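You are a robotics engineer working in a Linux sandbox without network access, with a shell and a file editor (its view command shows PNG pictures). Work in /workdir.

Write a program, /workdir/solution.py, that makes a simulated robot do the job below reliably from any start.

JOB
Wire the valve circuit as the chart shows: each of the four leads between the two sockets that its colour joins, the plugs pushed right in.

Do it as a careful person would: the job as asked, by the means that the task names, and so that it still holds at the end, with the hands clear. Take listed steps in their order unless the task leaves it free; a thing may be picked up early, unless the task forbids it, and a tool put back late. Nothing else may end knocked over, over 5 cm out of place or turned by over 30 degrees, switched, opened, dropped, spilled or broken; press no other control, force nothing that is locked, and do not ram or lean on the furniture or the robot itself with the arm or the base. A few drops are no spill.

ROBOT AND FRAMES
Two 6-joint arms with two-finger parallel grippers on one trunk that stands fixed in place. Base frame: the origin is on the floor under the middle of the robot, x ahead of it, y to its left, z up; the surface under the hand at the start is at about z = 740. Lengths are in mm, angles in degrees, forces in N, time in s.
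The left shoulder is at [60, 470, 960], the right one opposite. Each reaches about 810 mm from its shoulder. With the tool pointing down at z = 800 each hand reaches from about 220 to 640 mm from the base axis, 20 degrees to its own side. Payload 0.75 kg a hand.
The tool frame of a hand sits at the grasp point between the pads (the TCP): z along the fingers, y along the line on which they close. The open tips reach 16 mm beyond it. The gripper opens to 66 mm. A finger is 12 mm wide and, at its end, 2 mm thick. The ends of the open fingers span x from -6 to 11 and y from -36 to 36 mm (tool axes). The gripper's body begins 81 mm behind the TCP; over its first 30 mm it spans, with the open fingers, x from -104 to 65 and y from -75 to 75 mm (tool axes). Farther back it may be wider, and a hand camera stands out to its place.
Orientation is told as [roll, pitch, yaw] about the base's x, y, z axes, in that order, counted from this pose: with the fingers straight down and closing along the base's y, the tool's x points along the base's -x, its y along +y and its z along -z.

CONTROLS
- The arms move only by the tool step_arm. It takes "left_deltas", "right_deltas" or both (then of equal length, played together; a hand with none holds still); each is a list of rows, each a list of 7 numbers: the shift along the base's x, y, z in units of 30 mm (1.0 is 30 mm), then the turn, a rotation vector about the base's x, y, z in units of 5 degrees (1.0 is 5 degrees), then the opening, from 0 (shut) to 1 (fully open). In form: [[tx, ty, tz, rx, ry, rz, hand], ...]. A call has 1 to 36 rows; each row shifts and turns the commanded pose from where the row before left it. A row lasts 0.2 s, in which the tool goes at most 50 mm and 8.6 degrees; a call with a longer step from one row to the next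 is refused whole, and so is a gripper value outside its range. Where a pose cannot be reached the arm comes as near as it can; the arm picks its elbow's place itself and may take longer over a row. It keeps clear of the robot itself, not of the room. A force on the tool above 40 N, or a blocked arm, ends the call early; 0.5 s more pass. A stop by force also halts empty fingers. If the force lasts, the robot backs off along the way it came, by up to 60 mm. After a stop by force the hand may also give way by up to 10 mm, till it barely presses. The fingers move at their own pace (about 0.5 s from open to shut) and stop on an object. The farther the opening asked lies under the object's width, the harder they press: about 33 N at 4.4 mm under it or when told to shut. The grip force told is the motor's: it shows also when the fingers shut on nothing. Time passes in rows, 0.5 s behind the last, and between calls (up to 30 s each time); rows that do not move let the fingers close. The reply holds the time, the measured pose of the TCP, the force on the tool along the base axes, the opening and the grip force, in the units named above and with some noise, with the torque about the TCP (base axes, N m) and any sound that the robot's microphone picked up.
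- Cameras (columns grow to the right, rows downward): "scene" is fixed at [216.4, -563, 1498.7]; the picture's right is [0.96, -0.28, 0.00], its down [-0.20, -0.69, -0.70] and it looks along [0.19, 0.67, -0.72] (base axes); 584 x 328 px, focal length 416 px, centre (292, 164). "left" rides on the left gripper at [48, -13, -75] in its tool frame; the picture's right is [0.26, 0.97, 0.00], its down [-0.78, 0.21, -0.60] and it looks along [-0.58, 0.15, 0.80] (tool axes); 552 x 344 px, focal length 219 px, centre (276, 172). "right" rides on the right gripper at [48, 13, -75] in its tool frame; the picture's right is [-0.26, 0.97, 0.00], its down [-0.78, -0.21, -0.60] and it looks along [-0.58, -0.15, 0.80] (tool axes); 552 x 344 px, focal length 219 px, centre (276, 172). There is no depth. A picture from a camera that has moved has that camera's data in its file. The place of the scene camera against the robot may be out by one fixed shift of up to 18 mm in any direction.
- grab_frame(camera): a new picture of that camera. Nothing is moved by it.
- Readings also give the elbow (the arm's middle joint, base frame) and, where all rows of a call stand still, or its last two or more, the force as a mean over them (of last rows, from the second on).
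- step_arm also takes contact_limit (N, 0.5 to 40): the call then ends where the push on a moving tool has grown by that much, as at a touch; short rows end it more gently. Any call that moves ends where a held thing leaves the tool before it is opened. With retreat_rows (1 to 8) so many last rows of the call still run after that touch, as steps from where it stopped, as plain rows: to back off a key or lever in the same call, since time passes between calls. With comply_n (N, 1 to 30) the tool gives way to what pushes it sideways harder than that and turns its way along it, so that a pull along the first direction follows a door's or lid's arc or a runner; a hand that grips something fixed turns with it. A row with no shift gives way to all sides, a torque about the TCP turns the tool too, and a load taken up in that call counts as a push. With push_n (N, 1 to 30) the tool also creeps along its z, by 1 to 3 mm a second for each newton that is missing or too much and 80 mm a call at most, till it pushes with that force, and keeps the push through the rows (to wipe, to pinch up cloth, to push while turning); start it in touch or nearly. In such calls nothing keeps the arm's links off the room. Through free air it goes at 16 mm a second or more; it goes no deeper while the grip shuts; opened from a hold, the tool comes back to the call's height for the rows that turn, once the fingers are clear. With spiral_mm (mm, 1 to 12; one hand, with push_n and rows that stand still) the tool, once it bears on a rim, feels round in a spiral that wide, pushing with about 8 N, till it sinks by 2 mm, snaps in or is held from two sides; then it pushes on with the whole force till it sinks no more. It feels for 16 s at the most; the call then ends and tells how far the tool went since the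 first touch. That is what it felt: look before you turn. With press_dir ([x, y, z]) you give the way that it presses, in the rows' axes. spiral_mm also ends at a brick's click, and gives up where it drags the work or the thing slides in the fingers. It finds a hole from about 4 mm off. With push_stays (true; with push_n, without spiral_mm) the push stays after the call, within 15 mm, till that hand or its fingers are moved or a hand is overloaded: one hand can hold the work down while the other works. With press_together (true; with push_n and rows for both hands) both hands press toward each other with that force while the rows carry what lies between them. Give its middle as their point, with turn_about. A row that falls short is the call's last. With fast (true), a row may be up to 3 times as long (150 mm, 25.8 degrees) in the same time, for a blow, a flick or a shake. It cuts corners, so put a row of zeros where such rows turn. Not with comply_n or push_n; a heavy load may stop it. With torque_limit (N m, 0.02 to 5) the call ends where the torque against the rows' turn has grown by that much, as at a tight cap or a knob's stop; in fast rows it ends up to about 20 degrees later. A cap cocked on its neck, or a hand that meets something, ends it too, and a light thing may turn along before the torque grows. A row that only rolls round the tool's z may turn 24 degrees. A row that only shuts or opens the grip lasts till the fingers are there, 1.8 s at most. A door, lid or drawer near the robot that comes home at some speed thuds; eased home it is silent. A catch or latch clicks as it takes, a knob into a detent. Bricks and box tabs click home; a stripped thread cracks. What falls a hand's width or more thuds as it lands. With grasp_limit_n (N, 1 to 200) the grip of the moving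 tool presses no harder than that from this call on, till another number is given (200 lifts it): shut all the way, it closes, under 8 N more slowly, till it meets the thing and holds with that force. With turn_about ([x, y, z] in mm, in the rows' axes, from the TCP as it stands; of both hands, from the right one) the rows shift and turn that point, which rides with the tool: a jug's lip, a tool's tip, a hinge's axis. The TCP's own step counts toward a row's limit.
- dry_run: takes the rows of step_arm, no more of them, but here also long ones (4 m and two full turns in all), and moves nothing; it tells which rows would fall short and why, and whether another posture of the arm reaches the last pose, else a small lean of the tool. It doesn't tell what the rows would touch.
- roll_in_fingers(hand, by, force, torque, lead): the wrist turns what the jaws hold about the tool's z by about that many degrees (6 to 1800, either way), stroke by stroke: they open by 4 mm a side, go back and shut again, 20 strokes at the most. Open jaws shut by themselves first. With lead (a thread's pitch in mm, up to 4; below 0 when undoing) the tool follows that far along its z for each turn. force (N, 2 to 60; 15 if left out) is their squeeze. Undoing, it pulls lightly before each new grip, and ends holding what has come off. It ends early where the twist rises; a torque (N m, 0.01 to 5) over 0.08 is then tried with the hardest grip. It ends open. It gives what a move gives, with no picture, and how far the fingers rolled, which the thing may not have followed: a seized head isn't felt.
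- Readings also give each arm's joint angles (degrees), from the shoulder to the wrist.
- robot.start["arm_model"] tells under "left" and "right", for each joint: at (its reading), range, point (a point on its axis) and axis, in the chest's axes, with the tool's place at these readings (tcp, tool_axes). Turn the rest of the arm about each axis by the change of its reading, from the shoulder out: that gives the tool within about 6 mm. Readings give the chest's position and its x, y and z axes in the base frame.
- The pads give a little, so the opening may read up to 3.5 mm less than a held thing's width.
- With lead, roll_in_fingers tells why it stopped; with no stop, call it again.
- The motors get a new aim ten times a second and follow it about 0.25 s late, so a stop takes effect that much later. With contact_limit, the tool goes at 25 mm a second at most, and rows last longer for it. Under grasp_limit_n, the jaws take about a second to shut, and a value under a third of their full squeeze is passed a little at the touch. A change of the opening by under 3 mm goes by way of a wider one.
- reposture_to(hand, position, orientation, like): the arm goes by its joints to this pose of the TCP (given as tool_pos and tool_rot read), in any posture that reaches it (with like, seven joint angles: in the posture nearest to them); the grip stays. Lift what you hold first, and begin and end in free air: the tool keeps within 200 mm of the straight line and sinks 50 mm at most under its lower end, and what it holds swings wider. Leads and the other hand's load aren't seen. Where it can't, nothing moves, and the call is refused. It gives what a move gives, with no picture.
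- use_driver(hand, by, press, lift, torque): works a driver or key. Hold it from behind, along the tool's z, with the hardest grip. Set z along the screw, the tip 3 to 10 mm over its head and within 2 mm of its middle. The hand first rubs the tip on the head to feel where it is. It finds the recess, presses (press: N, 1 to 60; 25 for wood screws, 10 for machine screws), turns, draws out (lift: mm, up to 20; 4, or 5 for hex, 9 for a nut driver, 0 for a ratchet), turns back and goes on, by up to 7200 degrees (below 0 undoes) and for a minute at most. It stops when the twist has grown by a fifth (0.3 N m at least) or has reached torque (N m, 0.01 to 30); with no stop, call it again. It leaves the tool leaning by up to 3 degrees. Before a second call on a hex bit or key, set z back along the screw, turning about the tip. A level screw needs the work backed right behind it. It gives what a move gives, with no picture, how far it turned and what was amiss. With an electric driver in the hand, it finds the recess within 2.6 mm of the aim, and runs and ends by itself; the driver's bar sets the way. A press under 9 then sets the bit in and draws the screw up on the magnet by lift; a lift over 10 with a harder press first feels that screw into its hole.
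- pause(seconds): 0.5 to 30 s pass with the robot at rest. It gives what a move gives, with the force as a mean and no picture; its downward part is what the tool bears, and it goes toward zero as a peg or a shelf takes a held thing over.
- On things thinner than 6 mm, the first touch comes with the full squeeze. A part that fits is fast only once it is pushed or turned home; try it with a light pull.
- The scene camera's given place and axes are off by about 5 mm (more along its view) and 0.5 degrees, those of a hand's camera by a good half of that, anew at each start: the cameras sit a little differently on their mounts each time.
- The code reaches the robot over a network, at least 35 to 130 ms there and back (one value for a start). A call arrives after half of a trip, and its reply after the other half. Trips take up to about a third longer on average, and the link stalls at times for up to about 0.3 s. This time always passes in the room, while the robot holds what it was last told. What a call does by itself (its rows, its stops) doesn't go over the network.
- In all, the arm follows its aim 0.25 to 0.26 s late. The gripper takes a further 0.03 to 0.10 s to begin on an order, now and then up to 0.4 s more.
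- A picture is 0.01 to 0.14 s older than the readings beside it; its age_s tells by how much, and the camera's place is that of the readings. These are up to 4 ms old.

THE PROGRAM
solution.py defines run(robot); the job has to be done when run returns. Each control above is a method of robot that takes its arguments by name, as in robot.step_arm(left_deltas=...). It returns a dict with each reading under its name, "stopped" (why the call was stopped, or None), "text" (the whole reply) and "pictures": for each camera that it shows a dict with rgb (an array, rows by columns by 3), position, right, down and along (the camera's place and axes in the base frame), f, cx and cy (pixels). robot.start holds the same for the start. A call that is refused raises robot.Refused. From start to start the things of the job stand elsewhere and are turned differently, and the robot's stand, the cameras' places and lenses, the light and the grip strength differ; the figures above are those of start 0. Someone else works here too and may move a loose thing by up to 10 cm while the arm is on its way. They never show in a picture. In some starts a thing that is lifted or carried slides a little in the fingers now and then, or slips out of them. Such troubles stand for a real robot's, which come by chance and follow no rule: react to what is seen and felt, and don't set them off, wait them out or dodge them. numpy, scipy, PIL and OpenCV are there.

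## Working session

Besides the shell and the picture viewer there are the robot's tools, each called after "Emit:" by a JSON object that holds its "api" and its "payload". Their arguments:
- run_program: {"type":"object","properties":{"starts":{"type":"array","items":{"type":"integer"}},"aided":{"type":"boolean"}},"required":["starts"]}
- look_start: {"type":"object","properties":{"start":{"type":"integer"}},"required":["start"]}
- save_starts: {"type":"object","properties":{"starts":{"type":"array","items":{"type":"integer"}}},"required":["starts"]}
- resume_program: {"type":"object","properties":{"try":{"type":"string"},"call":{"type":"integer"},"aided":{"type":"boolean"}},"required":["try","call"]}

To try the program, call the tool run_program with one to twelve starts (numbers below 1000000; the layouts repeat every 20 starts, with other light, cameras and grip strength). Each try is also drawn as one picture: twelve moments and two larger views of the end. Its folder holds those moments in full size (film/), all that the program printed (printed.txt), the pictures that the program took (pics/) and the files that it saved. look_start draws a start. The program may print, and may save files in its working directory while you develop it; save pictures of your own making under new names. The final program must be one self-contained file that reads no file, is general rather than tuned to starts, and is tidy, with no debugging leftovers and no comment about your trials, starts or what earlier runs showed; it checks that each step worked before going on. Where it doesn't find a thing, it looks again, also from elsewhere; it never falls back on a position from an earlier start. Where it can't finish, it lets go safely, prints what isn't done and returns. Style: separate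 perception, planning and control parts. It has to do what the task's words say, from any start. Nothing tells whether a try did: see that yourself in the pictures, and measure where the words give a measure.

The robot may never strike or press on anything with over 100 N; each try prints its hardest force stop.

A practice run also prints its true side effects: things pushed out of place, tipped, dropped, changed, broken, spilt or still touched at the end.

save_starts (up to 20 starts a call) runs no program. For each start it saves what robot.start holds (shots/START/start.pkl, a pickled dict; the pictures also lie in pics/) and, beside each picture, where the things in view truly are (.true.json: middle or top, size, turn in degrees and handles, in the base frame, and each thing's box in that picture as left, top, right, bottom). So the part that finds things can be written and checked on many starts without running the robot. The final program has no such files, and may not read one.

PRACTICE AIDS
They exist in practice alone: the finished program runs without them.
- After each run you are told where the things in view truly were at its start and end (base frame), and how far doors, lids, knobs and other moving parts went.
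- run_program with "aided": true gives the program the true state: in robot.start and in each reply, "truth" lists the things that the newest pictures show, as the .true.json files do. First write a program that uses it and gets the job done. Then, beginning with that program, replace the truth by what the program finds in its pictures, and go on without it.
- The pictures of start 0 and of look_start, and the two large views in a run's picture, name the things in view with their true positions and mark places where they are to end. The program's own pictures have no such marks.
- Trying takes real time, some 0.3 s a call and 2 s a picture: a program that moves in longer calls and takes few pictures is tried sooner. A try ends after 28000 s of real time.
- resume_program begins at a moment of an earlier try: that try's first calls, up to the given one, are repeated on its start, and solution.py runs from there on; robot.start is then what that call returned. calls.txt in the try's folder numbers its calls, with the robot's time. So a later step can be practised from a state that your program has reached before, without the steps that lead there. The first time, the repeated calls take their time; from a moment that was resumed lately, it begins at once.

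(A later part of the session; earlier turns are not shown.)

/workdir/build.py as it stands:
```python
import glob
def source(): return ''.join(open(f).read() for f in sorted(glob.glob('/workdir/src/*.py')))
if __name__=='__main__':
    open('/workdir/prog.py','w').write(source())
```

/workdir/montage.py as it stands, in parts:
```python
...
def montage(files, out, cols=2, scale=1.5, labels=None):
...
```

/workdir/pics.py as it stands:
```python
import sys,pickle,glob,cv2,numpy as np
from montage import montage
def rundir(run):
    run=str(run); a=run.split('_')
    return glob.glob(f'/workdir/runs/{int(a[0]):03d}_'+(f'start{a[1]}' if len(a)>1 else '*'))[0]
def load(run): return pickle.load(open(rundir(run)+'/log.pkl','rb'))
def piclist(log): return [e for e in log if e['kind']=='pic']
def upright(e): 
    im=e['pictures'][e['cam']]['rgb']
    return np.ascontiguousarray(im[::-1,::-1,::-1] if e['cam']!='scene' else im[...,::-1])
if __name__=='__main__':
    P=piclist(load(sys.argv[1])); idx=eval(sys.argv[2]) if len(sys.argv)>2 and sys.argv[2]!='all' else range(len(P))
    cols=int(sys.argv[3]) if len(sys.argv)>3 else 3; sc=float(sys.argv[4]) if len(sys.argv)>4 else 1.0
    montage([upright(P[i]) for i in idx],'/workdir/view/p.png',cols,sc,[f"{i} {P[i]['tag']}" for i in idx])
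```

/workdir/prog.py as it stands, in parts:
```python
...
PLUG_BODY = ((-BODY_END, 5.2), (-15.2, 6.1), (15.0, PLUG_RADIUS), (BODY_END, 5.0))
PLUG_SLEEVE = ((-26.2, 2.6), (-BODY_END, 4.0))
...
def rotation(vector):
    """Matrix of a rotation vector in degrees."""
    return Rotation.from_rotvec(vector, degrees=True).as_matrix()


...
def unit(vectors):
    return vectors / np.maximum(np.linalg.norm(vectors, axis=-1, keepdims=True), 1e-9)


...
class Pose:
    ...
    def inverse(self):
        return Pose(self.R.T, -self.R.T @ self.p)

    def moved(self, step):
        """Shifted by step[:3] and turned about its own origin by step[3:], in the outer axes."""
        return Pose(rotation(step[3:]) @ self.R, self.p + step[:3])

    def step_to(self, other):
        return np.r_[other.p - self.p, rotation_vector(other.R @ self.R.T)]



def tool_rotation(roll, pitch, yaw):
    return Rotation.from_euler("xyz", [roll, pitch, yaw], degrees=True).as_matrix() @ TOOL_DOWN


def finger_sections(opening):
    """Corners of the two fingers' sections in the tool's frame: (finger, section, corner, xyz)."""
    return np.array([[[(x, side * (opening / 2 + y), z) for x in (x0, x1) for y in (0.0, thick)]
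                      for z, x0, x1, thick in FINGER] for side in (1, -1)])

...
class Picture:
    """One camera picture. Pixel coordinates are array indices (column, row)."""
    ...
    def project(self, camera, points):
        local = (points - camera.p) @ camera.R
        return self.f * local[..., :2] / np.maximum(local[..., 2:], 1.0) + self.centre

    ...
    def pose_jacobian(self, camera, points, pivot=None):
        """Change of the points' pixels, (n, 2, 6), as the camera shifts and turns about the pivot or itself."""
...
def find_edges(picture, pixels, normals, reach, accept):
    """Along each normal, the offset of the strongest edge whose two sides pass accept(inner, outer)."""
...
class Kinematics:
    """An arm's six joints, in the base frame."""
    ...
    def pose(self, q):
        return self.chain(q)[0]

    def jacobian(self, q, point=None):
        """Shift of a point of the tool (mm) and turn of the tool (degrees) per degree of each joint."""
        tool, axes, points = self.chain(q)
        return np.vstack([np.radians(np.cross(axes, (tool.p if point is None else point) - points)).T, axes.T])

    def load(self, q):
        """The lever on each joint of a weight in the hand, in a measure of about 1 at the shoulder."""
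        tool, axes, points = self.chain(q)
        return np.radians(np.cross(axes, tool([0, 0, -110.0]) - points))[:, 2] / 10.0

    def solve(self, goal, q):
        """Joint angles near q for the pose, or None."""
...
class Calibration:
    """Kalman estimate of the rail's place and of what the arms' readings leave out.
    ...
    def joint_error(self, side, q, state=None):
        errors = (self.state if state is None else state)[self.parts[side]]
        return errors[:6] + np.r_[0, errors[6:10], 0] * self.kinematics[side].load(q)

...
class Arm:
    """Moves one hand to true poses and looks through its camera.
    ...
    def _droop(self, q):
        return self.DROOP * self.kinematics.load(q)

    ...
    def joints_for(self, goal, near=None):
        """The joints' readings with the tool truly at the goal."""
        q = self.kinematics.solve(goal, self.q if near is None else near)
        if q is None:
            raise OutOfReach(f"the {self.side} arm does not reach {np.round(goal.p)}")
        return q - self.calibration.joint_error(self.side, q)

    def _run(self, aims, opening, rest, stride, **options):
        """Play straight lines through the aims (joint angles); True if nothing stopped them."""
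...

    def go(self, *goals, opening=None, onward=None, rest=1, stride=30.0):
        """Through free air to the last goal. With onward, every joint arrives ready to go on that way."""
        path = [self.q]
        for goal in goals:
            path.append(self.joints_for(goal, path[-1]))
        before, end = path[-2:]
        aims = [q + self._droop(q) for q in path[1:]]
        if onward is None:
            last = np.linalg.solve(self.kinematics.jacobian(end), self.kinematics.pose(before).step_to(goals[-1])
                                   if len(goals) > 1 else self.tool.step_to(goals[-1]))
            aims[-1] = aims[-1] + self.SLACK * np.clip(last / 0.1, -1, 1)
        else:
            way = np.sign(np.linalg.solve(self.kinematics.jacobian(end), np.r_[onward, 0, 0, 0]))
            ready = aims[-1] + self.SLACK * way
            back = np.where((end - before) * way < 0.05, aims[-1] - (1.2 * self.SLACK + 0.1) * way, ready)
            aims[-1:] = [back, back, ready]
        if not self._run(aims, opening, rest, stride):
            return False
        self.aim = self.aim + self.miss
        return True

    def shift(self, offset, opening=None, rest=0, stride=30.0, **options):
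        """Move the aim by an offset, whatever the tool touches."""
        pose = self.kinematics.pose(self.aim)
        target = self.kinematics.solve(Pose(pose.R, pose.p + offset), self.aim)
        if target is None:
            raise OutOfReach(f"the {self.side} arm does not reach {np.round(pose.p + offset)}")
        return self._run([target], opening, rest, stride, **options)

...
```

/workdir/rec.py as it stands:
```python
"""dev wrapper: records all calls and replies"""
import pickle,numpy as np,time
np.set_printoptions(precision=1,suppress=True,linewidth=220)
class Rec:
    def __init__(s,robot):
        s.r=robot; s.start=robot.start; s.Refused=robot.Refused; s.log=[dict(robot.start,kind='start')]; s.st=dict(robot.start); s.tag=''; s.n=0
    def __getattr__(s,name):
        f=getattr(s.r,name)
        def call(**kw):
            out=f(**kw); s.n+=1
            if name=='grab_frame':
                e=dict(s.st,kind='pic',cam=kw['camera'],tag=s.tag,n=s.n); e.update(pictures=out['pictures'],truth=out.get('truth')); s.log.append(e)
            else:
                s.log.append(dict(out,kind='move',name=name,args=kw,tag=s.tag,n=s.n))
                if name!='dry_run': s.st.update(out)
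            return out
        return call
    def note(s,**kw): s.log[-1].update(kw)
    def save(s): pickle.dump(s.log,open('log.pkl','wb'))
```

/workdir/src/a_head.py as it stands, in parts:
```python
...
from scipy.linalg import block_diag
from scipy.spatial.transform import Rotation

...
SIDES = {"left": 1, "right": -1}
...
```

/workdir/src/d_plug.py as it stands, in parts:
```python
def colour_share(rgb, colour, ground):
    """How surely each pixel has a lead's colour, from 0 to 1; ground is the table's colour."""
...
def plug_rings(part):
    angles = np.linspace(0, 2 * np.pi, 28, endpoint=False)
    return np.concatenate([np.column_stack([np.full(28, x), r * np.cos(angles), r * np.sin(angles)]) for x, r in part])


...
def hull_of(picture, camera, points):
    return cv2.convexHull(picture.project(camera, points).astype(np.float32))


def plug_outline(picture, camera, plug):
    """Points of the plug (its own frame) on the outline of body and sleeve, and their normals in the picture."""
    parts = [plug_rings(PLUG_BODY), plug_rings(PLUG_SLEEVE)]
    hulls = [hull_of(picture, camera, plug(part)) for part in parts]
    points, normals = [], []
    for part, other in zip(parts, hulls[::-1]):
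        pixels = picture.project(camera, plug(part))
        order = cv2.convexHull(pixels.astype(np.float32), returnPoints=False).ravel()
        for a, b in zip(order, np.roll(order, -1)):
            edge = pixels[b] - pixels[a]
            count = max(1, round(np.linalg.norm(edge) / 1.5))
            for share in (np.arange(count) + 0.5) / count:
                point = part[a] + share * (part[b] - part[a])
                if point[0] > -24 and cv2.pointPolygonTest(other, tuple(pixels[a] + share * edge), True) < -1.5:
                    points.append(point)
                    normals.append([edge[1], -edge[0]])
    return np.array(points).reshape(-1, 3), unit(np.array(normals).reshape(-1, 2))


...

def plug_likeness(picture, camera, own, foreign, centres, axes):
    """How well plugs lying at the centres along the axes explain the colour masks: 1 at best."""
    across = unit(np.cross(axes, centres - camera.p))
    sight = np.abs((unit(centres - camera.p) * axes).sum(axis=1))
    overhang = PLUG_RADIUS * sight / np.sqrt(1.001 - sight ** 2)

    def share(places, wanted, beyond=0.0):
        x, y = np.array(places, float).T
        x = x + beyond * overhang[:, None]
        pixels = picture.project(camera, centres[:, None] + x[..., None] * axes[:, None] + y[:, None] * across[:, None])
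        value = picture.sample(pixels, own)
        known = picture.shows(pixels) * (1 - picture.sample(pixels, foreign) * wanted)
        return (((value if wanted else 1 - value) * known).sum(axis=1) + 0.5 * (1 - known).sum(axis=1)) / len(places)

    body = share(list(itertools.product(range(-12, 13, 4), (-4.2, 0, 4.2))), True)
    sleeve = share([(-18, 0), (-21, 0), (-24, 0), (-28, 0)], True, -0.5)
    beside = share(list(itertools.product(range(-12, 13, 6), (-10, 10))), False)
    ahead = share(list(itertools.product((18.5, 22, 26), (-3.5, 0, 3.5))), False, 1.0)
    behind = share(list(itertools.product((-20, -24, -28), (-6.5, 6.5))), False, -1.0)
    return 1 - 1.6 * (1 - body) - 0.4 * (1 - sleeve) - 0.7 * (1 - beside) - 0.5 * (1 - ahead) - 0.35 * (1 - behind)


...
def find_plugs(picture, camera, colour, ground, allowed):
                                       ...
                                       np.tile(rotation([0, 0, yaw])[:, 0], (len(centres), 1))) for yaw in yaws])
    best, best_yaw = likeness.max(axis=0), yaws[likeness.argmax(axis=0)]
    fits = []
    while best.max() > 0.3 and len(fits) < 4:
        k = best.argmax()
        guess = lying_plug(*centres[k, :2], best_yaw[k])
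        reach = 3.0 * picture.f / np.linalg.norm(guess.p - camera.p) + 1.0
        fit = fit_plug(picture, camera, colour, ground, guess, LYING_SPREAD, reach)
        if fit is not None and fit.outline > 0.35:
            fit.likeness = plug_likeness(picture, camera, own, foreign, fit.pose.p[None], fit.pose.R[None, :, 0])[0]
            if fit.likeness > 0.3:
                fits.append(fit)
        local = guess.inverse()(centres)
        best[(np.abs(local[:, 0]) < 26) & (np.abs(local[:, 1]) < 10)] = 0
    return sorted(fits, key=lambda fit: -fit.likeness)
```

```bash
cd /workdir && python3 - <<'E'
p='src/g_arm.py'; s=open(p).read()
a=s.index("    def go(self"); b=s.index("    def shift(")
s=s[:a]+'''    def go(self, *goals, opening=None, rest=1, stride=30.0):
        """Through free air to the last goal; False if the arm was stopped."""
        path = [self.q]
        for goal in goals:
            path.append(self.joints_for(goal, path[-1]))
        aims = [q + self._droop(q) for q in path[1:]]
        last = self.kinematics.pose(path[-2]).step_to(self.kinematics.pose(path[-1]))
        aims[-1] += self.SLACK * np.clip(np.linalg.solve(self.kinematics.jacobian(path[-1]), last) / 0.1, -1, 1)
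        return self._run_free(aims, opening, rest, stride)

    def _run_free(self, aims, opening, rest, stride):
        done = self._run(aims, opening, rest, stride)
        if done:
            self.aim = self.aim + self.miss
        return done

    def _way(self, q, direction):
        return np.sign(np.linalg.solve(self.kinematics.jacobian(q), np.r_[direction, 0, 0, 0]))

    def steer(self, goal, point, direction):
        """Bring a point of the tool onto the goal's line of approach, turning no joint against that approach."""
        way, tool = self._way(self.q, direction), self.tool
        true_q = self.q + self.calibration.joint_error(self.side, self.q)
        weight = block_diag(np.eye(3) - 0.9 * np.outer(direction, direction), 0.35 * np.eye(3))
        wanted = np.r_[goal(point) - tool(point), tool.step_to(goal)[3:]]
        turns = nnls(weight @ self.kinematics.jacobian(true_q, tool(point)) * way, weight @ wanted)[0]
        q = self.q + way * turns
        self.turns = way*turns
        return self._run_free([q + self._droop(q) + self.SLACK * way], None, 1, 5.0)

'''+s[b:]
open(p,'w').write(s)
p='src/a_head.py'; s=open(p).read()
s=s.replace("from scipy.spatial","from scipy.optimize import nnls\nfrom scipy.spatial")
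open(p,'w').write(s)
E
python3 build.py; cp solution.py exp9.py; cat > solution.py <<'E'
import sys; sys.path.insert(0,'/workdir')
from prog import *
from rec import Rec
import traceback
def P(p,a): return Pose(tool_rotation(*a),np.array(p,float))
def run(robot):
    r=Rec(robot)
    try: main(r)
    except Exception: traceback.print_exc(file=sys.stdout)
    r.save()
def main(r):
    chest=Pose(np.transpose(r.start['chest axes']),np.array(r.start['chest position']))
    cal=Calibration({k:Kinematics(r.start['arm_model'][k],chest) for k in SIDES})
    A={k:Arm(r,k,cal) for k in SIDES}; a=A['left']
    A['right'].go(P([280,-380,1000],[0,0,0])); X=np.array([1.,0,0]); pt=np.array([-30,0,22.])
    for p,o in (([500,80,900],[0,-15,0]),([500,20,900],[-15,-20,0]),([500,200,900],[0,-15,0]),([500,320,900],[0,-15,0])):
        g=P(p,o); back=lambda d:Pose(g.R,g.p-X*d)
        for rep in range(2):
            a.go(back(50),back(25),stride=30)
            def show(t): print(t,a.tool(pt)-g(pt),g.step_to(a.tool)[3:],'miss',np.round(a.miss*10),np.round(getattr(a,'turns',0)*10))
            show('go')
            for d in (17,11,6,3,0): a.steer(back(d),pt,X); show('  %2d'%d)
E
```

```text
(no output)
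```

Emit:
{"api": "run_program", "payload": {"starts": [0]}}

```text
start 0: the program ran to its end; ended at 60 s after 49 calls; force stops 0; side effects: none; picture: runs/010_start0/film.png
truly, at the start (base frame, mm): red lead middle [374.0, -108.0, 744.0]; red plug middle [471.0, -23.0, 746.0], turned -56.0 degrees; red plug middle [495.0, -64.0, 746.0], turned -57.0 degrees; black lead middle [271.0, 211.0, 743.0]; black plug middle [398.0, 186.0, 746.0], turned -112.0 degrees; black plug middle [380.0, 142.0, 746.0], turned -112.0 degrees; green lead middle [300.0, -195.0, 743.0]; green plug middle [425.0, -170.0, 747.0], turned -95.0 degrees; green plug middle [428.0, -223.0, 746.0], turned -90.0 degrees; blue lead middle [347.0, 27.0, 743.0]; blue plug middle [464.0, 82.0, 746.0], turned -76.0 degrees; blue plug middle [476.0, 36.0, 746.0], turned -76.0 degrees; end cap middle [330.0, 427.0, 764.0], turned -20.0 degrees; small piston middle [447.0, 429.0, 755.0], turned -90.0 degrees; end cap middle [330.0, 485.0, 764.0], turned -55.0 degrees; cap stand middle [330.0, 485.0, 752.0], turned -90.0 degrees
truly, at the end (base frame, mm): red lead middle [374.0, -108.0, 744.0]; red plug middle [471.0, -23.0, 746.0], turned -56.0 degrees; red plug middle [495.0, -64.0, 746.0], turned -57.0 degrees; black lead middle [271.0, 211.0, 743.0]; black plug middle [398.0, 186.0, 746.0], turned -112.0 degrees; black plug middle [380.0, 142.0, 746.0], turned -112.0 degrees; green lead middle [300.0, -195.0, 743.0]; green plug middle [425.0, -170.0, 747.0], turned -95.0 degrees; green plug middle [428.0, -223.0, 746.0], turned -90.0 degrees; blue lead middle [347.0, 27.0, 743.0]; blue plug middle [464.0, 82.0, 746.0], turned -76.0 degrees; blue plug middle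 [476.0, 36.0, 746.0], turned -76.0 degrees; small piston middle [447.0, 429.0, 755.0], turned -90.0 degrees; large piston middle [447.0, 475.0, 755.0], turned -90.0 degrees; small parts tray middle [470.0, 475.0, 744.0], turned -90.0 degrees; end cap middle [330.0, 427.0, 764.0], turned -20.0 degrees
 -1.1] [ 0.1  0.1 -0.2] miss [ 1.  2. -2.  1.  1. -1.] [ -1.   6. -12.   0.   4.  -1.]
go [-23.2   1.6  -1.6] [ 0.  -0.1  0.5] miss [-2.  2. -1. -2. -2.  4.] [ -1.   6. -12.   0.   4.  -1.]
  17 [-18.6  -0.3  -0. ] [-0.   0.2  0. ] miss [ 1. -1.  1.  1.  2.  0.] [ -4.   9. -18.   4.   8. -13.]
  11 [-11.3  -0.8   0.2] [ 0.   0.1 -0.1] miss [ 1.  0. -2.  1.  2. -1.] [ -5.  10. -16.   0.   3.  -6.]
   6 [-5.7 -1.2 -0.1] [ 0.1 -0.1 -0.2] miss [ 1.  1. -2. -1.  0.  0.] [ -4.   7. -11.   0.   2.  -4.]
   3 [-3.5  0.6 -0.3] [ 0.1 -0.1 -0.2] miss [ 0. -2.  3. -1. -2. -1.] [-3.  3. -6.  2.  2. -3.]
   0 [-0.3 -0.2  0.2] [ 0.1 -0.1 -0.2] miss [ 1. -1.  1. -1. -1. -0.] [ -2.   6. -11.   2.   5.  -2.]
go [-24.8   1.3   0.2] [-0.1  0.2  0.4] miss [-2. -0. -1.  2.  2.  1.] [ -2.   6. -11.   2.   5.  -2.]
  17 [-16.   -0.6   0.5] [-0.1  0.1 -0.2] miss [-1.  1. -4.  3.  2. -5.] [ -4.  12. -18.   0.   4.  -9.]
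  11 [-11.9  -0.8   0.1] [ 0.2 -0.2 -0.2] miss [ 3. -1.  2. -4. -2.  2.] [ -4.   7. -11.   0.   3.  -2.]
   6 [-5.9 -0.3 -0.5] [0.1 0.2 0.3] miss [ 1.  3. -4. -0.  4.  3.] [ -6.   8. -14.   5.   6.  -6.]
   3 [-3.3  0.6 -0.3] [-0.   0.1  0.3] miss [-0. -1.  1. -0. -0.  3.] [-3.  3. -5.  1.  0. -6.]
   0 [ 0.2 -0.6  0. ] [-0.1 -0.  -0.2] miss [-0.  0. -0.  1. -1. -3.] [-2.  5. -8.  1.  2. -6.]
go [-23.5   0.7  -1.7] [-0.1 -0.3  0.1] miss [-2.  2.  2. -1. -7.  1.] [-2.  5. -8.  1.  2. -6.]
  17 [-17.7   0.9   0.3] [-0.2  0.4  0. ] miss [-2. -1. -1.  5.  4. -5.] [ -3.  10. -20.   3.  12.  -7.]
  11 [-10.6  -0.1   0.5] [-0.2  0.2  0. ] miss [ 0.  1. -2.  0.  3.  1.] [ -2.  10. -13.   0.   1.  -3.]
   6 [-6.7 -0.2 -0.5] [-0.2  0.2  0. ] miss [ 0. -0.  1.  1.  0.  1.] [-2.  7. -9.  0.  1. -3.]
   3 [-2.9 -0.1  1.2] [-0.2 -0.  -0.1] miss [-0. -1. -0.  0.  1. -0.] [-2.  5. -8.  0.  2. -3.]
   0 [-1.8 -0.4 -0.7] [-0.1  0.1 -0. ] miss [ 2. -2.  4. -1. -2.  2.] [-1.  6. -7.  0.  2. -1.]
go [-24.6   0.3   0.7] [ 0.1 -0.1 -0.2] miss [-0. -1. -0. -1.  0. -2.] [-1.  6. -7.  0.  2. -1.]
  17 [-17.2   0.9  -1.5] [ 0.1 -0.1 -0.3] miss [-1.  0.  3. -1. -4. -3.] [ -4.  13. -18.   3.   5.  -5.]
  11 [-11.5  -0.6  -0.3] [ 0.3  0.2 -0.1] miss [ 2.  1. -2. -2.  4.  1.] [ -2.   9. -17.   3.   9.  -2.]
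   6 [-4.2 -0.2  0.1] [-0.2  0.1  0.3] miss [-1.  3. -6.  2.  3.  1.] [ -4.   7. -10.   4.   0.  -5.]
   3 [-3.5 -1.   0.6] [-0.2 -0.1 -0.2] miss [ 1. -2.  2.  0. -2. -0.] [-1.  2. -2.  0.  0. -5.]
   0 [-0.4  0.3 -0.3] [-0.2 -0.1 -0.2] miss [-1. -2.  3.  1. -4. -2.] [-3.  6. -9.  0.  4. -2.]
```

```bash
cd /workdir && cat runs/010_start0/printed.txt
```

```text
go [-23.6   1.1  -2.5] [-0.   0.1  0.1] miss [-2.  2.  0.  1. -2. -1.] 0
  17 [-18.3  -1.1   1. ] [ 0.1 -0.  -0.2] miss [ 2. -0. -2. -1.  2. -0.] [ -4.  11. -24.   1.  11.  -8.]
  11 [-12.6   0.5   0.3] [ 0.   0.  -0.2] miss [ 1. -4.  7.  0. -3. -1.] [ -6.  11. -18.   2.   5.  -6.]
   6 [-5.4 -0.8  0. ] [ 0.   0.1 -0.2] miss [-0.  3. -6.  1.  3. -3.] [ -4.  13. -24.   1.  10.  -5.]
   3 [-3.8 -1.3  0.4] [ 0.1 -0.  -0.1] miss [ 2.  1. -3. -1.  3.  1.] [-2.  3. -5.  0.  2. -1.]
   0 [ 0.5  1.  -0.5] [-0.1 -0.   0.5] miss [-1.  0.  1. -0. -1.  4.] [-4.  4. -7.  1.  2. -4.]
go [-24.7   1.9   0.1] [-0.1 -0.1  0.3] miss [-1. -3.  6. -1. -4.  2.] [-4.  4. -7.  1.  2. -4.]
  17 [-18.3  -1.4   0.2] [ 0.2  0.1 -0.2] miss [ 2.  2. -4. -0.  4. -1.] [ -5.  16. -30.   3.  13. -11.]
  11 [-10.2   0.1  -0.7] [ 0.1  0.2 -0.2] miss [-1.  3. -5.  2.  3. -4.] [ -7.   9. -16.   2.   4.  -5.]
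   6 [-6.1 -1.3 -0.2] [-0.2  0.1  0. ] miss [ 0.  2. -3.  2.  1.  1.] [ -3.   6. -12.   0.   4.  -2.]
   3 [-4.3  0.5  0. ] [-0.1 -0.   0.2] miss [ 1. -4.  7. -1. -4.  4.] [-3.  4. -8.  0.  4. -5.]
   0 [-0.3  0.3  1. ] [-0.1 -0.1  0.1] miss [ 0. -2.  3. -0. -2.  1.] [ -3.   9. -17.   1.   7.  -6.]
go [-23.8   3.3  -1.1] [ 0.3 -0.   0. ] miss [-3. -2.  5. -1. -1. -3.] [ -3.   9. -17.   1.   7.  -6.]
  17 [-17.5  -2.   -1.4] [-0.  -0.  -0.1] miss [ 2.  4. -4. -0.  0.  1.] [ -4.  14. -27.   5.  10.  -7.]
  11 [-10.7  -0.5   1.3] [ 0.  -0.  -0.1] miss [-0.  1. -4.  1.  3. -2.] [ -6.   6. -14.   3.   7.  -7.]
   6 [-6.4 -0.1 -0.1] [ 0.   0.  -0.1] miss [ 0. -1.  1.  0. -1. -1.] [ -4.   8. -12.   2.   4.  -4.]
   3 [-1.8 -0.3  0.7] [-0.  -0.1 -0.1] miss [-1.  2. -4.  0.  2. -2.] [ -2.   6. -11.   1.   5.  -2.]
   0 [-0.7  0.6 -0.7] [ 0.  -0.  -0.1] miss [-0. -2.  6.  0. -3. -1.] [-2.  4. -6.  1.  3. -1.]
go [-24.8   0.9  -0.4] [-0.1 -0.1  0.5] miss [ 0. -1.  3. -3. -3.  7.] [-2.  4. -6.  1.  3. -1.]
  17 [-17.5   0.4  -0. ] [-0.1  0.4 -0. ] miss [-1.  0. -2.  5.  3. -3.] [ -7.  13. -25.   7.  12. -16.]
  11 [-11.   -0.4  -0.6] [ 0.1  0.2 -0.1] miss [ 1.  2. -4. -1.  3.  0.] [ -4.  10. -17.   0.   5.  -5.]
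   6 [-5.7 -0.5  1.4] [-0.3 -0.3 -0.1] miss [ 0. -2.  3. -0. -5. -1.] [ -4.   6. -11.   1.   3.  -4.]
   3 [-3.   1.2 -0.4] [ 0.1  0.1 -0.1] miss [-1. -1.  2.  1.  0. -2.] [ -2.   7. -13.   2.   9.  -3.]
   0 [-0.6 -0.8 -1.1] [ 0.1  0.1 -0.2] miss [ 1.  2. -2.  1.  1. -1.] [ -1.   6. -12.   0.   4.  -1.]
go [-23.2   1.6  -1.6] [ 0.  -0.1  0.5] miss [-2.  2. -1. -2. -2.  4.] [ -1.   6. -12.   0.   4.  -1.]
  17 [-18.6  -0.3  -0. ] [-0.   0.2  0. ] miss [ 1. -1.  1.  1.  2.  0.] [ -4.   9. -18.   4.   8. -13.]
  11 [-11.3  -0.8   0.2] [ 0.   0.1 -0.1] miss [ 1.  0. -2.  1.  2. -1.] [ -5.  10. -16.   0.   3.  -6.]
   6 [-5.7 -1.2 -0.1] [ 0.1 -0.1 -0.2] miss [ 1.  1. -2. -1.  0.  0.] [ -4.   7. -11.   0.   2.  -4.]
   3 [-3.5  0.6 -0.3] [ 0.1 -0.1 -0.2] miss [ 0. -2.  3. -1. -2. -1.] [-3.  3. -6.  2.  2. -3.]
   0 [-0.3 -0.2  0.2] [ 0.1 -0.1 -0.2] miss [ 1. -1.  1. -1. -1. -0.] [ -2.   6. -11.   2.   5.  -2.]
go [-24.8   1.3   0.2] [-0.1  0.2  0.4] miss [-2. -0. -1.  2.  2.  1.] [ -2.   6. -11.   2.   5.  -2.]
  17 [-16.   -0.6   0.5] [-0.1  0.1 -0.2] miss [-1.  1. -4.  3.  2. -5.] [ -4.  12. -18.   0.   4.  -9.]
  11 [-11.9  -0.8   0.1] [ 0.2 -0.2 -0.2] miss [ 3. -1.  2. -4. -2.  2.] [ -4.   7. -11.   0.   3.  -2.]
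   6 [-5.9 -0.3 -0.5] [0.1 0.2 0.3] miss [ 1.  3. -4. -0.  4.  3.] [ -6.   8. -14.   5.   6.  -6.]
   3 [-3.3  0.6 -0.3] [-0.   0.1  0.3] miss [-0. -1.  1. -0. -0.  3.] [-3.  3. -5.  1.  0. -6.]
   0 [ 0.2 -0.6  0. ] [-0.1 -0.  -0.2] miss [-0.  0. -0.  1. -1. -3.] [-2.  5. -8.  1.  2. -6.]
go [-23.5   0.7  -1.7] [-0.1 -0.3  0.1] miss [-2.  2.  2. -1. -7.  1.] [-2.  5. -8.  1.  2. -6.]
  17 [-17.7   0.9   0.3] [-0.2  0.4  0. ] miss [-2. -1. -1.  5.  4. -5.] [ -3.  10. -20.   3.  12.  -7.]
  11 [-10.6  -0.1   0.5] [-0.2  0.2  0. ] miss [ 0.  1. -2.  0.  3.  1.] [ -2.  10. -13.   0.   1.  -3.]
   6 [-6.7 -0.2 -0.5] [-0.2  0.2  0. ] miss [ 0. -0.  1.  1.  0.  1.] [-2.  7. -9.  0.  1. -3.]
   3 [-2.9 -0.1  1.2] [-0.2 -0.  -0.1] miss [-0. -1. -0.  0.  1. -0.] [-2.  5. -8.  0.  2. -3.]
   0 [-1.8 -0.4 -0.7] [-0.1  0.1 -0. ] miss [ 2. -2.  4. -1. -2.  2.] [-1.  6. -7.  0.  2. -1.]
go [-24.6   0.3   0.7] [ 0.1 -0.1 -0.2] miss [-0. -1. -0. -1.  0. -2.] [-1.  6. -7.  0.  2. -1.]
  17 [-17.2   0.9  -1.5] [ 0.1 -0.1 -0.3] miss [-1.  0.  3. -1. -4. -3.] [ -4.  13. -18.   3.   5.  -5.]
  11 [-11.5  -0.6  -0.3] [ 0.3  0.2 -0.1] miss [ 2.  1. -2. -2.  4.  1.] [ -2.   9. -17.   3.   9.  -2.]
   6 [-4.2 -0.2  0.1] [-0.2  0.1  0.3] miss [-1.  3. -6.  2.  3.  1.] [ -4.   7. -10.   4.   0.  -5.]
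   3 [-3.5 -1.   0.6] [-0.2 -0.1 -0.2] miss [ 1. -2.  2.  0. -2. -0.] [-1.  2. -2.  0.  0. -5.]
   0 [-0.4  0.3 -0.3] [-0.2 -0.1 -0.2] miss [-1. -2.  3.  1. -4. -2.] [-3.  6. -9.  0.  4. -2.]
```

```bash
cd /workdir && python3 - <<'E'
p='src/d_plug.py'; s=open(p).read()
a=s.index("def plug_outline"); b=s.index("def plug_likeness")
s=s[:a]+'''def outline_of(picture, camera, pose, parts):
    """Points on the joint outline of convex parts, in the parts' own frame, and their normals in the picture."""
    hulls = [hull_of(picture, camera, pose(part)) for part in parts]
    points, normals = [], []
    for part, own in zip(parts, hulls):
        pixels = picture.project(camera, pose(part))
        order = cv2.convexHull(pixels.astype(np.float32), returnPoints=False).ravel()
        for a, b in zip(order, np.roll(order, -1)):
            edge = pixels[b] - pixels[a]
            count = int(np.clip(round(np.linalg.norm(edge) / 1.5), 1, 60))
            for share in (np.arange(count) + 0.5) / count:
                pixel = tuple(pixels[a] + share * edge)
                if all(hull is own or cv2.pointPolygonTest(hull, pixel, True) < -1.5 for hull in hulls):
                    points.append(part[a] + share * (part[b] - part[a]))
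                    normals.append([edge[1], -edge[0]])
    return np.array(points).reshape(-1, 3), unit(np.array(normals).reshape(-1, 2))


@dataclass
class Fit:
    pose: Pose
    covariance: np.ndarray
    points: np.ndarray    # where the outline was found, in the thing's own frame
    share: float          # of the outline that was found


def fit_outline(picture, camera, outline, accept, prior, spread, reach, start=None):
    """Pose of a thing from the edges near outline(pose), or None."""
    pose, blur = start or prior, 0.0
    weight = np.linalg.inv(block_diag(spread, 0.25 ** 2))
    for widest in (reach, 0.5 * reach + 0.75, 2.0, 1.5):
        points, normals = outline(pose)
        if len(points) < 12:
            return None
        pixels = picture.project(camera, pose(points))
        offsets, found = find_edges(picture, pixels, normals, widest, accept)
        if found.sum() < 12:
            return None
        points, normals = points[found], normals[found]
        edges = pixels[found] + normals * offsets[found, None]
        for _ in range(4):
            miss = ((edges - picture.project(camera, pose(points))) * normals).sum(axis=1) - blur
            trust = 1 / (1 + (miss / (0.45 * widest)) ** 2) ** 2 / 0.6 ** 2
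            jacobian = -np.einsum("ni,nij->nj", normals, picture.pose_jacobian(camera, pose(points), pose.p))
            jacobian = np.column_stack([jacobian, np.ones(len(points))])
            covariance = np.linalg.inv(weight + jacobian.T * trust @ jacobian)
            step = covariance @ (jacobian.T @ (trust * miss) + weight @ np.r_[pose.step_to(prior), -blur])
            pose, blur = pose.moved(step[:6]), blur + step[6]
    good = np.abs(miss) < 0.9
    fit = Fit(pose, covariance[:6, :6], points[good], good.sum() / len(found))
    fit.debug = (edges, miss, blur, points, normals)
    return fit


def fit_fingers(picture, mount, opening):
    """The camera's pose in the tool's frame from the outline of the open fingers, or None."""
    def outline(pose):
        ends = [finger[:2].reshape(-1, 3) for finger in finger_sections(opening)]
        points, normals = outline_of(picture, mount, pose, ends)
        return points[points[:, 2] > -22], normals[points[:, 2] > -22]

    def accept(inner, outer):
        return inner.max(axis=2) < np.minimum(100, 0.7 * outer.max(axis=2))

    fit = fit_outline(picture, mount, outline, accept, Pose(np.eye(3), np.zeros(3)),
                      np.diag([3.0] * 3 + [0.05] * 3) ** 2, 16.0)
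    return fit


def fit_plug(picture, camera, colour, ground, prior, spread, reach=4.0, start=None):
    def outline(pose):
        points, normals = outline_of(picture, camera, pose, [plug_rings(PLUG_BODY), plug_rings(PLUG_SLEEVE)])
        return points[points[:, 0] > -24], normals[points[:, 0] > -24]

    def accept(inner, outer):
        clear = (colour_share(outer, colour, ground) < 0.45) & ((outer / ground).max(axis=-1) > 0.45)
        return clear & (colour_share(inner, colour, ground) > 0.55)

    return fit_outline(picture, camera, outline, accept, prior, spread, reach, start)


'''+s[b:]
s=s.replace("fit.outline > 0.35","fit.share > 0.35")
open(p,'w').write(s)
E
python3 build.py; cat > t_fing2.py <<'E'
from replay import *
from scipy.optimize import least_squares
D=[]
for n in range(20):
    s=pickle.load(open(f'shots/{n}/start.pkl','rb'))
    for k in SIDES:
        pic=Picture(s['pictures'][k]); D.append((pic,Pose(tool_rotation(*s[k+'_tool_rot']),np.array(s[k+'_tool_pos'])).inverse()@pic.read_pose,s[k+'_opening'],k))
F=[fit_fingers(*d[:3]) for d in D]
for k in SIDES:
    T=np.array([np.r_[f.pose.p,f.share*10,f.debug[2]*10] for f,d in zip(F,D) if f and d[3]==k]); print(k,len(T),T.mean(0),T.std(0),T[:,3].min(),np.sqrt(np.diag(F[0].covariance)))
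ims=[]
for d,f in list(zip(D,F))[:4]:
    im=cv2.resize(cv2.convertScaleAbs(d[0].rgb[...,::-1],alpha=1.5),None,fx=3,fy=3,interpolation=cv2.INTER_CUBIC)
    for fin in finger_sections(d[2]):
        cv2.polylines(im,[np.round(hull_of(d[0],d[1],f.pose(fin[:2].reshape(-1,3)))*3+1).astype(np.int32)],True,(0,0,255),1)
    for e,m in zip(*f.debug[:2]): cv2.circle(im,tuple(np.round(e*3+1).astype(int)),1,(0,255,0) if abs(m)<.9 else (255,0,255),-1)
    ims.append(im[::-1,::-1][330:830,250:1400].copy())
montage(ims[:2],'view/z.png',1,1.0)
E
python3 t_fing2.py
```

```text
left 20 [ 2.7  1.2  0.6  7.  -2.6] [1.8 1.3 2.2 0.4 1.6] 6.286919831223629 [0.1 0.1 0.3 0.  0.  0. ]
right 20 [ 3.   0.2 -1.6  7.3 -3.1] [2.3 1.8 2.4 0.4 1.6] 6.625 [0.1 0.1 0.3 0.  0.  0. ]
```

View /workdir/view/z.png

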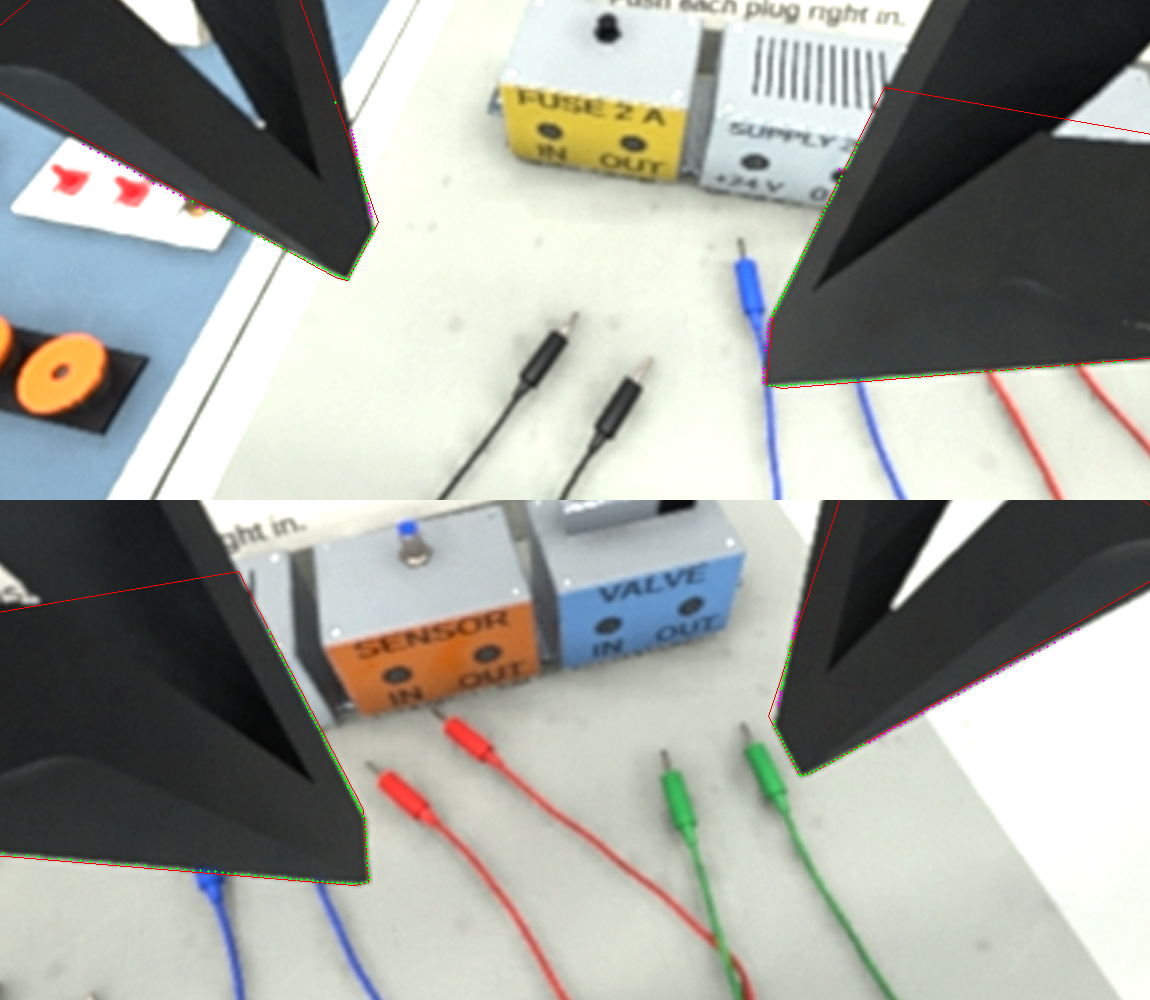

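```bash
cd /workdir && cat > t_fing3.py <<'E'
from replay import *
from scipy.optimize import least_squares
np.set_printoptions(precision=2)
D=[]
for n in range(20):
    s=pickle.load(open(f'shots/{n}/start.pkl','rb'))
    for k in SIDES:
        pic=Picture(s['pictures'][k]); D.append((pic,Pose(tool_rotation(*s[k+'_tool_rot']),np.array(s[k+'_tool_pos'])).inverse()@pic.read_pose,s[k+'_opening'],k))
F=[fit_fingers(*d[:3]) for d in D]
def secs(x,op): 
    S=[(x[0],x[1],x[2],x[8],x[3]),(-29.6,x[4],x[5],x[7],x[6])]
    return np.array([[[(a,sg*(op/2+y),z) for a in (x0,x1) for y in (yi,w)] for z,x0,x1,yi,w in S] for sg in (1,-1)])
def dist(h,e):
    h=h.reshape(-1,2).astype(float); t=unit(np.roll(h,-1,0)-h); n=np.column_stack([t[:,1],-t[:,0]])
    return ((e[:,None]-h)*n).sum(2).max(1)
def hull(pic,m,pts):
    px=pic.project(m,pts); return px[cv2.convexHull(px.astype('f'),returnPoints=False).ravel()]
def one(x,t,d,f):
    e=f.debug[0]; pose=Pose(rotation(t[3:6]),t[:3])
    return np.min([dist(hull(d[0],d[1],pose(fin.reshape(-1,3))),e) for fin in secs(x,d[2])],0)-t[6]
T=np.array([np.r_[f.pose.p,0,0,0,0] for f in F]); x=np.array([16,-6,5.5,2,-9.2,12.3,27.6,0,0.])
sig=np.array([2,2,2,.3,.3,.3,.25])
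for it in range(8):
    Hs=np.zeros((9,9)); gs=np.zeros(9); keep=[]
    for i,(d,f) in enumerate(zip(D,F)):
        r=one(x,T[i],d,f); w=1/(1+(r/.6)**2)/1.0
        A=np.array([(one(x+1e-3*np.eye(9)[j],T[i],d,f)-r)/1e-3 for j in range(9)]).T*w[:,None]; B=np.array([(one(x,T[i]+1e-3*np.eye(7)[j],d,f)-r)/1e-3 for j in range(7)]).T*w[:,None]; rw=r*w
        Hb=np.linalg.inv(B.T@B+np.diag(sig**-2.)); gb=B.T@rw+T[i]/sig**2
        Hs+=A.T@A-A.T@B@Hb@B.T@A; gs+=A.T@rw-A.T@B@Hb@gb; keep.append((Hb,gb,B.T@A,np.median(np.abs(r))))
    P=np.diag([1/.2**2,.3,.3,.3,.1,.1,.1,.1,1/.2**2]); dx=-np.linalg.solve(Hs+P,gs+P@(x-[16,-6,5.5,2,-9.2,12.3,27.6,0,0])); x+=dx
    for i,(Hb,gb,BA,_) in enumerate(keep): T[i]-=Hb@(gb+BA@dx)
    print(x,np.mean([k[3] for k in keep]).round(2))
print(T[::2].mean(0),T[1::2].mean(0),T.std(0)); print(T[0],T[1],T[8],T[18],T[19])
E
python3 t_fing3.py
```

```text
[15.93 -3.1   7.92  1.67 -9.18 16.51 23.05  1.15  0.1 ] 0.5
[ 15.94  -2.75   7.88   1.56 -10.73  17.24  20.84   1.75   0.07] 0.21
[ 15.94  -2.52   7.86   1.57 -11.86  17.39  20.42   2.17   0.04] 0.13
[ 15.94  -2.36   7.86   1.59 -12.93  17.4   20.4    2.55   0.02] 0.12
[ 15.94  -2.23   7.86   1.63 -14.17  17.37  20.52   2.98   0.02] 0.11
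[ 15.93  -2.13   7.87   1.67 -15.42  17.34  20.67   3.41   0.01] 0.11
[ 15.93  -2.08   7.87   1.69 -16.17  17.32  20.75   3.67   0.01] 0.1
[ 15.93  -2.06   7.87   1.7  -16.47  17.32  20.78   3.77   0.01] 0.1
[ 0.01  1.52  0.95 -0.05 -0.05  0.09  0.01] [ 0.33 -0.03 -1.3   0.06  0.05 -0.1  -0.02] [2.02 1.78 2.6  0.11 0.14 0.18 0.07]
[ 0.88  3.06  3.06 -0.05 -0.23  0.07 -0.04] [-0.02  0.42 -0.3  -0.22  0.22  0.17 -0.06] [-3.05 -0.75  0.39 -0.04 -0.28  0.03 -0.07] [-1.54  2.33  1.04 -0.07 -0.19  0.1   0.  ] [ 0.81  3.15 -6.04 -0.05  0.24  0.07 -0.01]
```

```bash
cd /workdir && python3 - <<'E'
s=open('t_fing3.py').read()
s=s.replace("F=[fit_fingers(*d[:3]) for d in D]","""ex={0:[piclist(load(8))[i] for i in (4,5,8,9,10)],8:[piclist(load(4))[i] for i in (7,8,12)]}
F=[fit_fingers(*d[:3]) for d in D]
EX={}
for i,l in ex.items():
    for e in l:
        pic=Picture(e['pictures']['left']); f=fit_fingers(pic,D[i][1],e['left_opening'])
        if f: EX.setdefault(id(D[i]),[]).append((e['left_opening'],f.debug[0])); print(i,e['left_opening'],f.pose.p,F[i].pose.p,len(f.debug[0]))""")
s=s.replace("""    return np.min([dist(hull(d[0],d[1],pose(fin.reshape(-1,3))),e) for fin in secs(x,d[2])],0)-t[6]""","""    return np.concatenate([np.min([dist(hull(d[0],d[1],pose(fin.reshape(-1,3))),e) for fin in secs(x,op)],0)-t[6] for op,e in [(d[2],e)]+EX.get(id(d),[])*3])""")
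s=s.replace("range(8):","range(14):")
open('t_fing3.py','w').write(s)
E
python3 t_fing3.py | tail -14
```

```text
[ 15.78  -2.64   7.85   1.56 -10.84  17.05  21.33   1.79   0.07] 0.15
[ 15.87  -2.5    7.81   1.63 -11.75  17.05  21.34   2.12   0.07] 0.13
[ 16.    -2.4    7.78   1.68 -12.67  17.06  21.42   2.45   0.08] 0.12
[ 16.01  -2.31   7.79   1.7  -13.44  17.05  21.48   2.71   0.07] 0.12
[ 15.94  -2.26   7.8    1.71 -13.98  17.04  21.49   2.89   0.05] 0.11
[ 15.98  -2.21   7.81   1.72 -14.63  17.04  21.58   3.1    0.05] 0.11
[ 15.95  -2.18   7.81   1.73 -15.18  17.03  21.63   3.3    0.04] 0.11
[ 15.99  -2.15   7.81   1.76 -16.02  17.02  21.69   3.64   0.05] 0.11
[ 15.97  -2.14   7.8    1.79 -16.73  17.01  21.68   3.95   0.07] 0.11
[ 16.    -2.13   7.79   1.81 -17.16  17.02  21.68   4.12   0.08] 0.1
[ 16.02  -2.13   7.79   1.81 -17.33  17.02  21.74   4.2    0.08] 0.1
[ 16.03  -2.12   7.8    1.81 -17.37  17.01  21.78   4.21   0.08] 0.1
[-0.01  1.59  1.05 -0.   -0.05  0.09  0.  ] [ 0.31 -0.09 -1.22  0.01  0.06 -0.1  -0.02] [2.04 1.81 2.62 0.1  0.15 0.18 0.1 ]
[ 0.79  3.17  3.63 -0.03 -0.38  0.05 -0.26] [-0.03  0.36 -0.22 -0.27  0.22  0.17 -0.06] [-3.28 -0.63  1.13  0.06 -0.31  0.11 -0.33] [-1.56  2.39  1.12 -0.   -0.17  0.1   0.02] [ 0.79  3.11 -5.96 -0.08  0.25  0.08 -0.01]
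```

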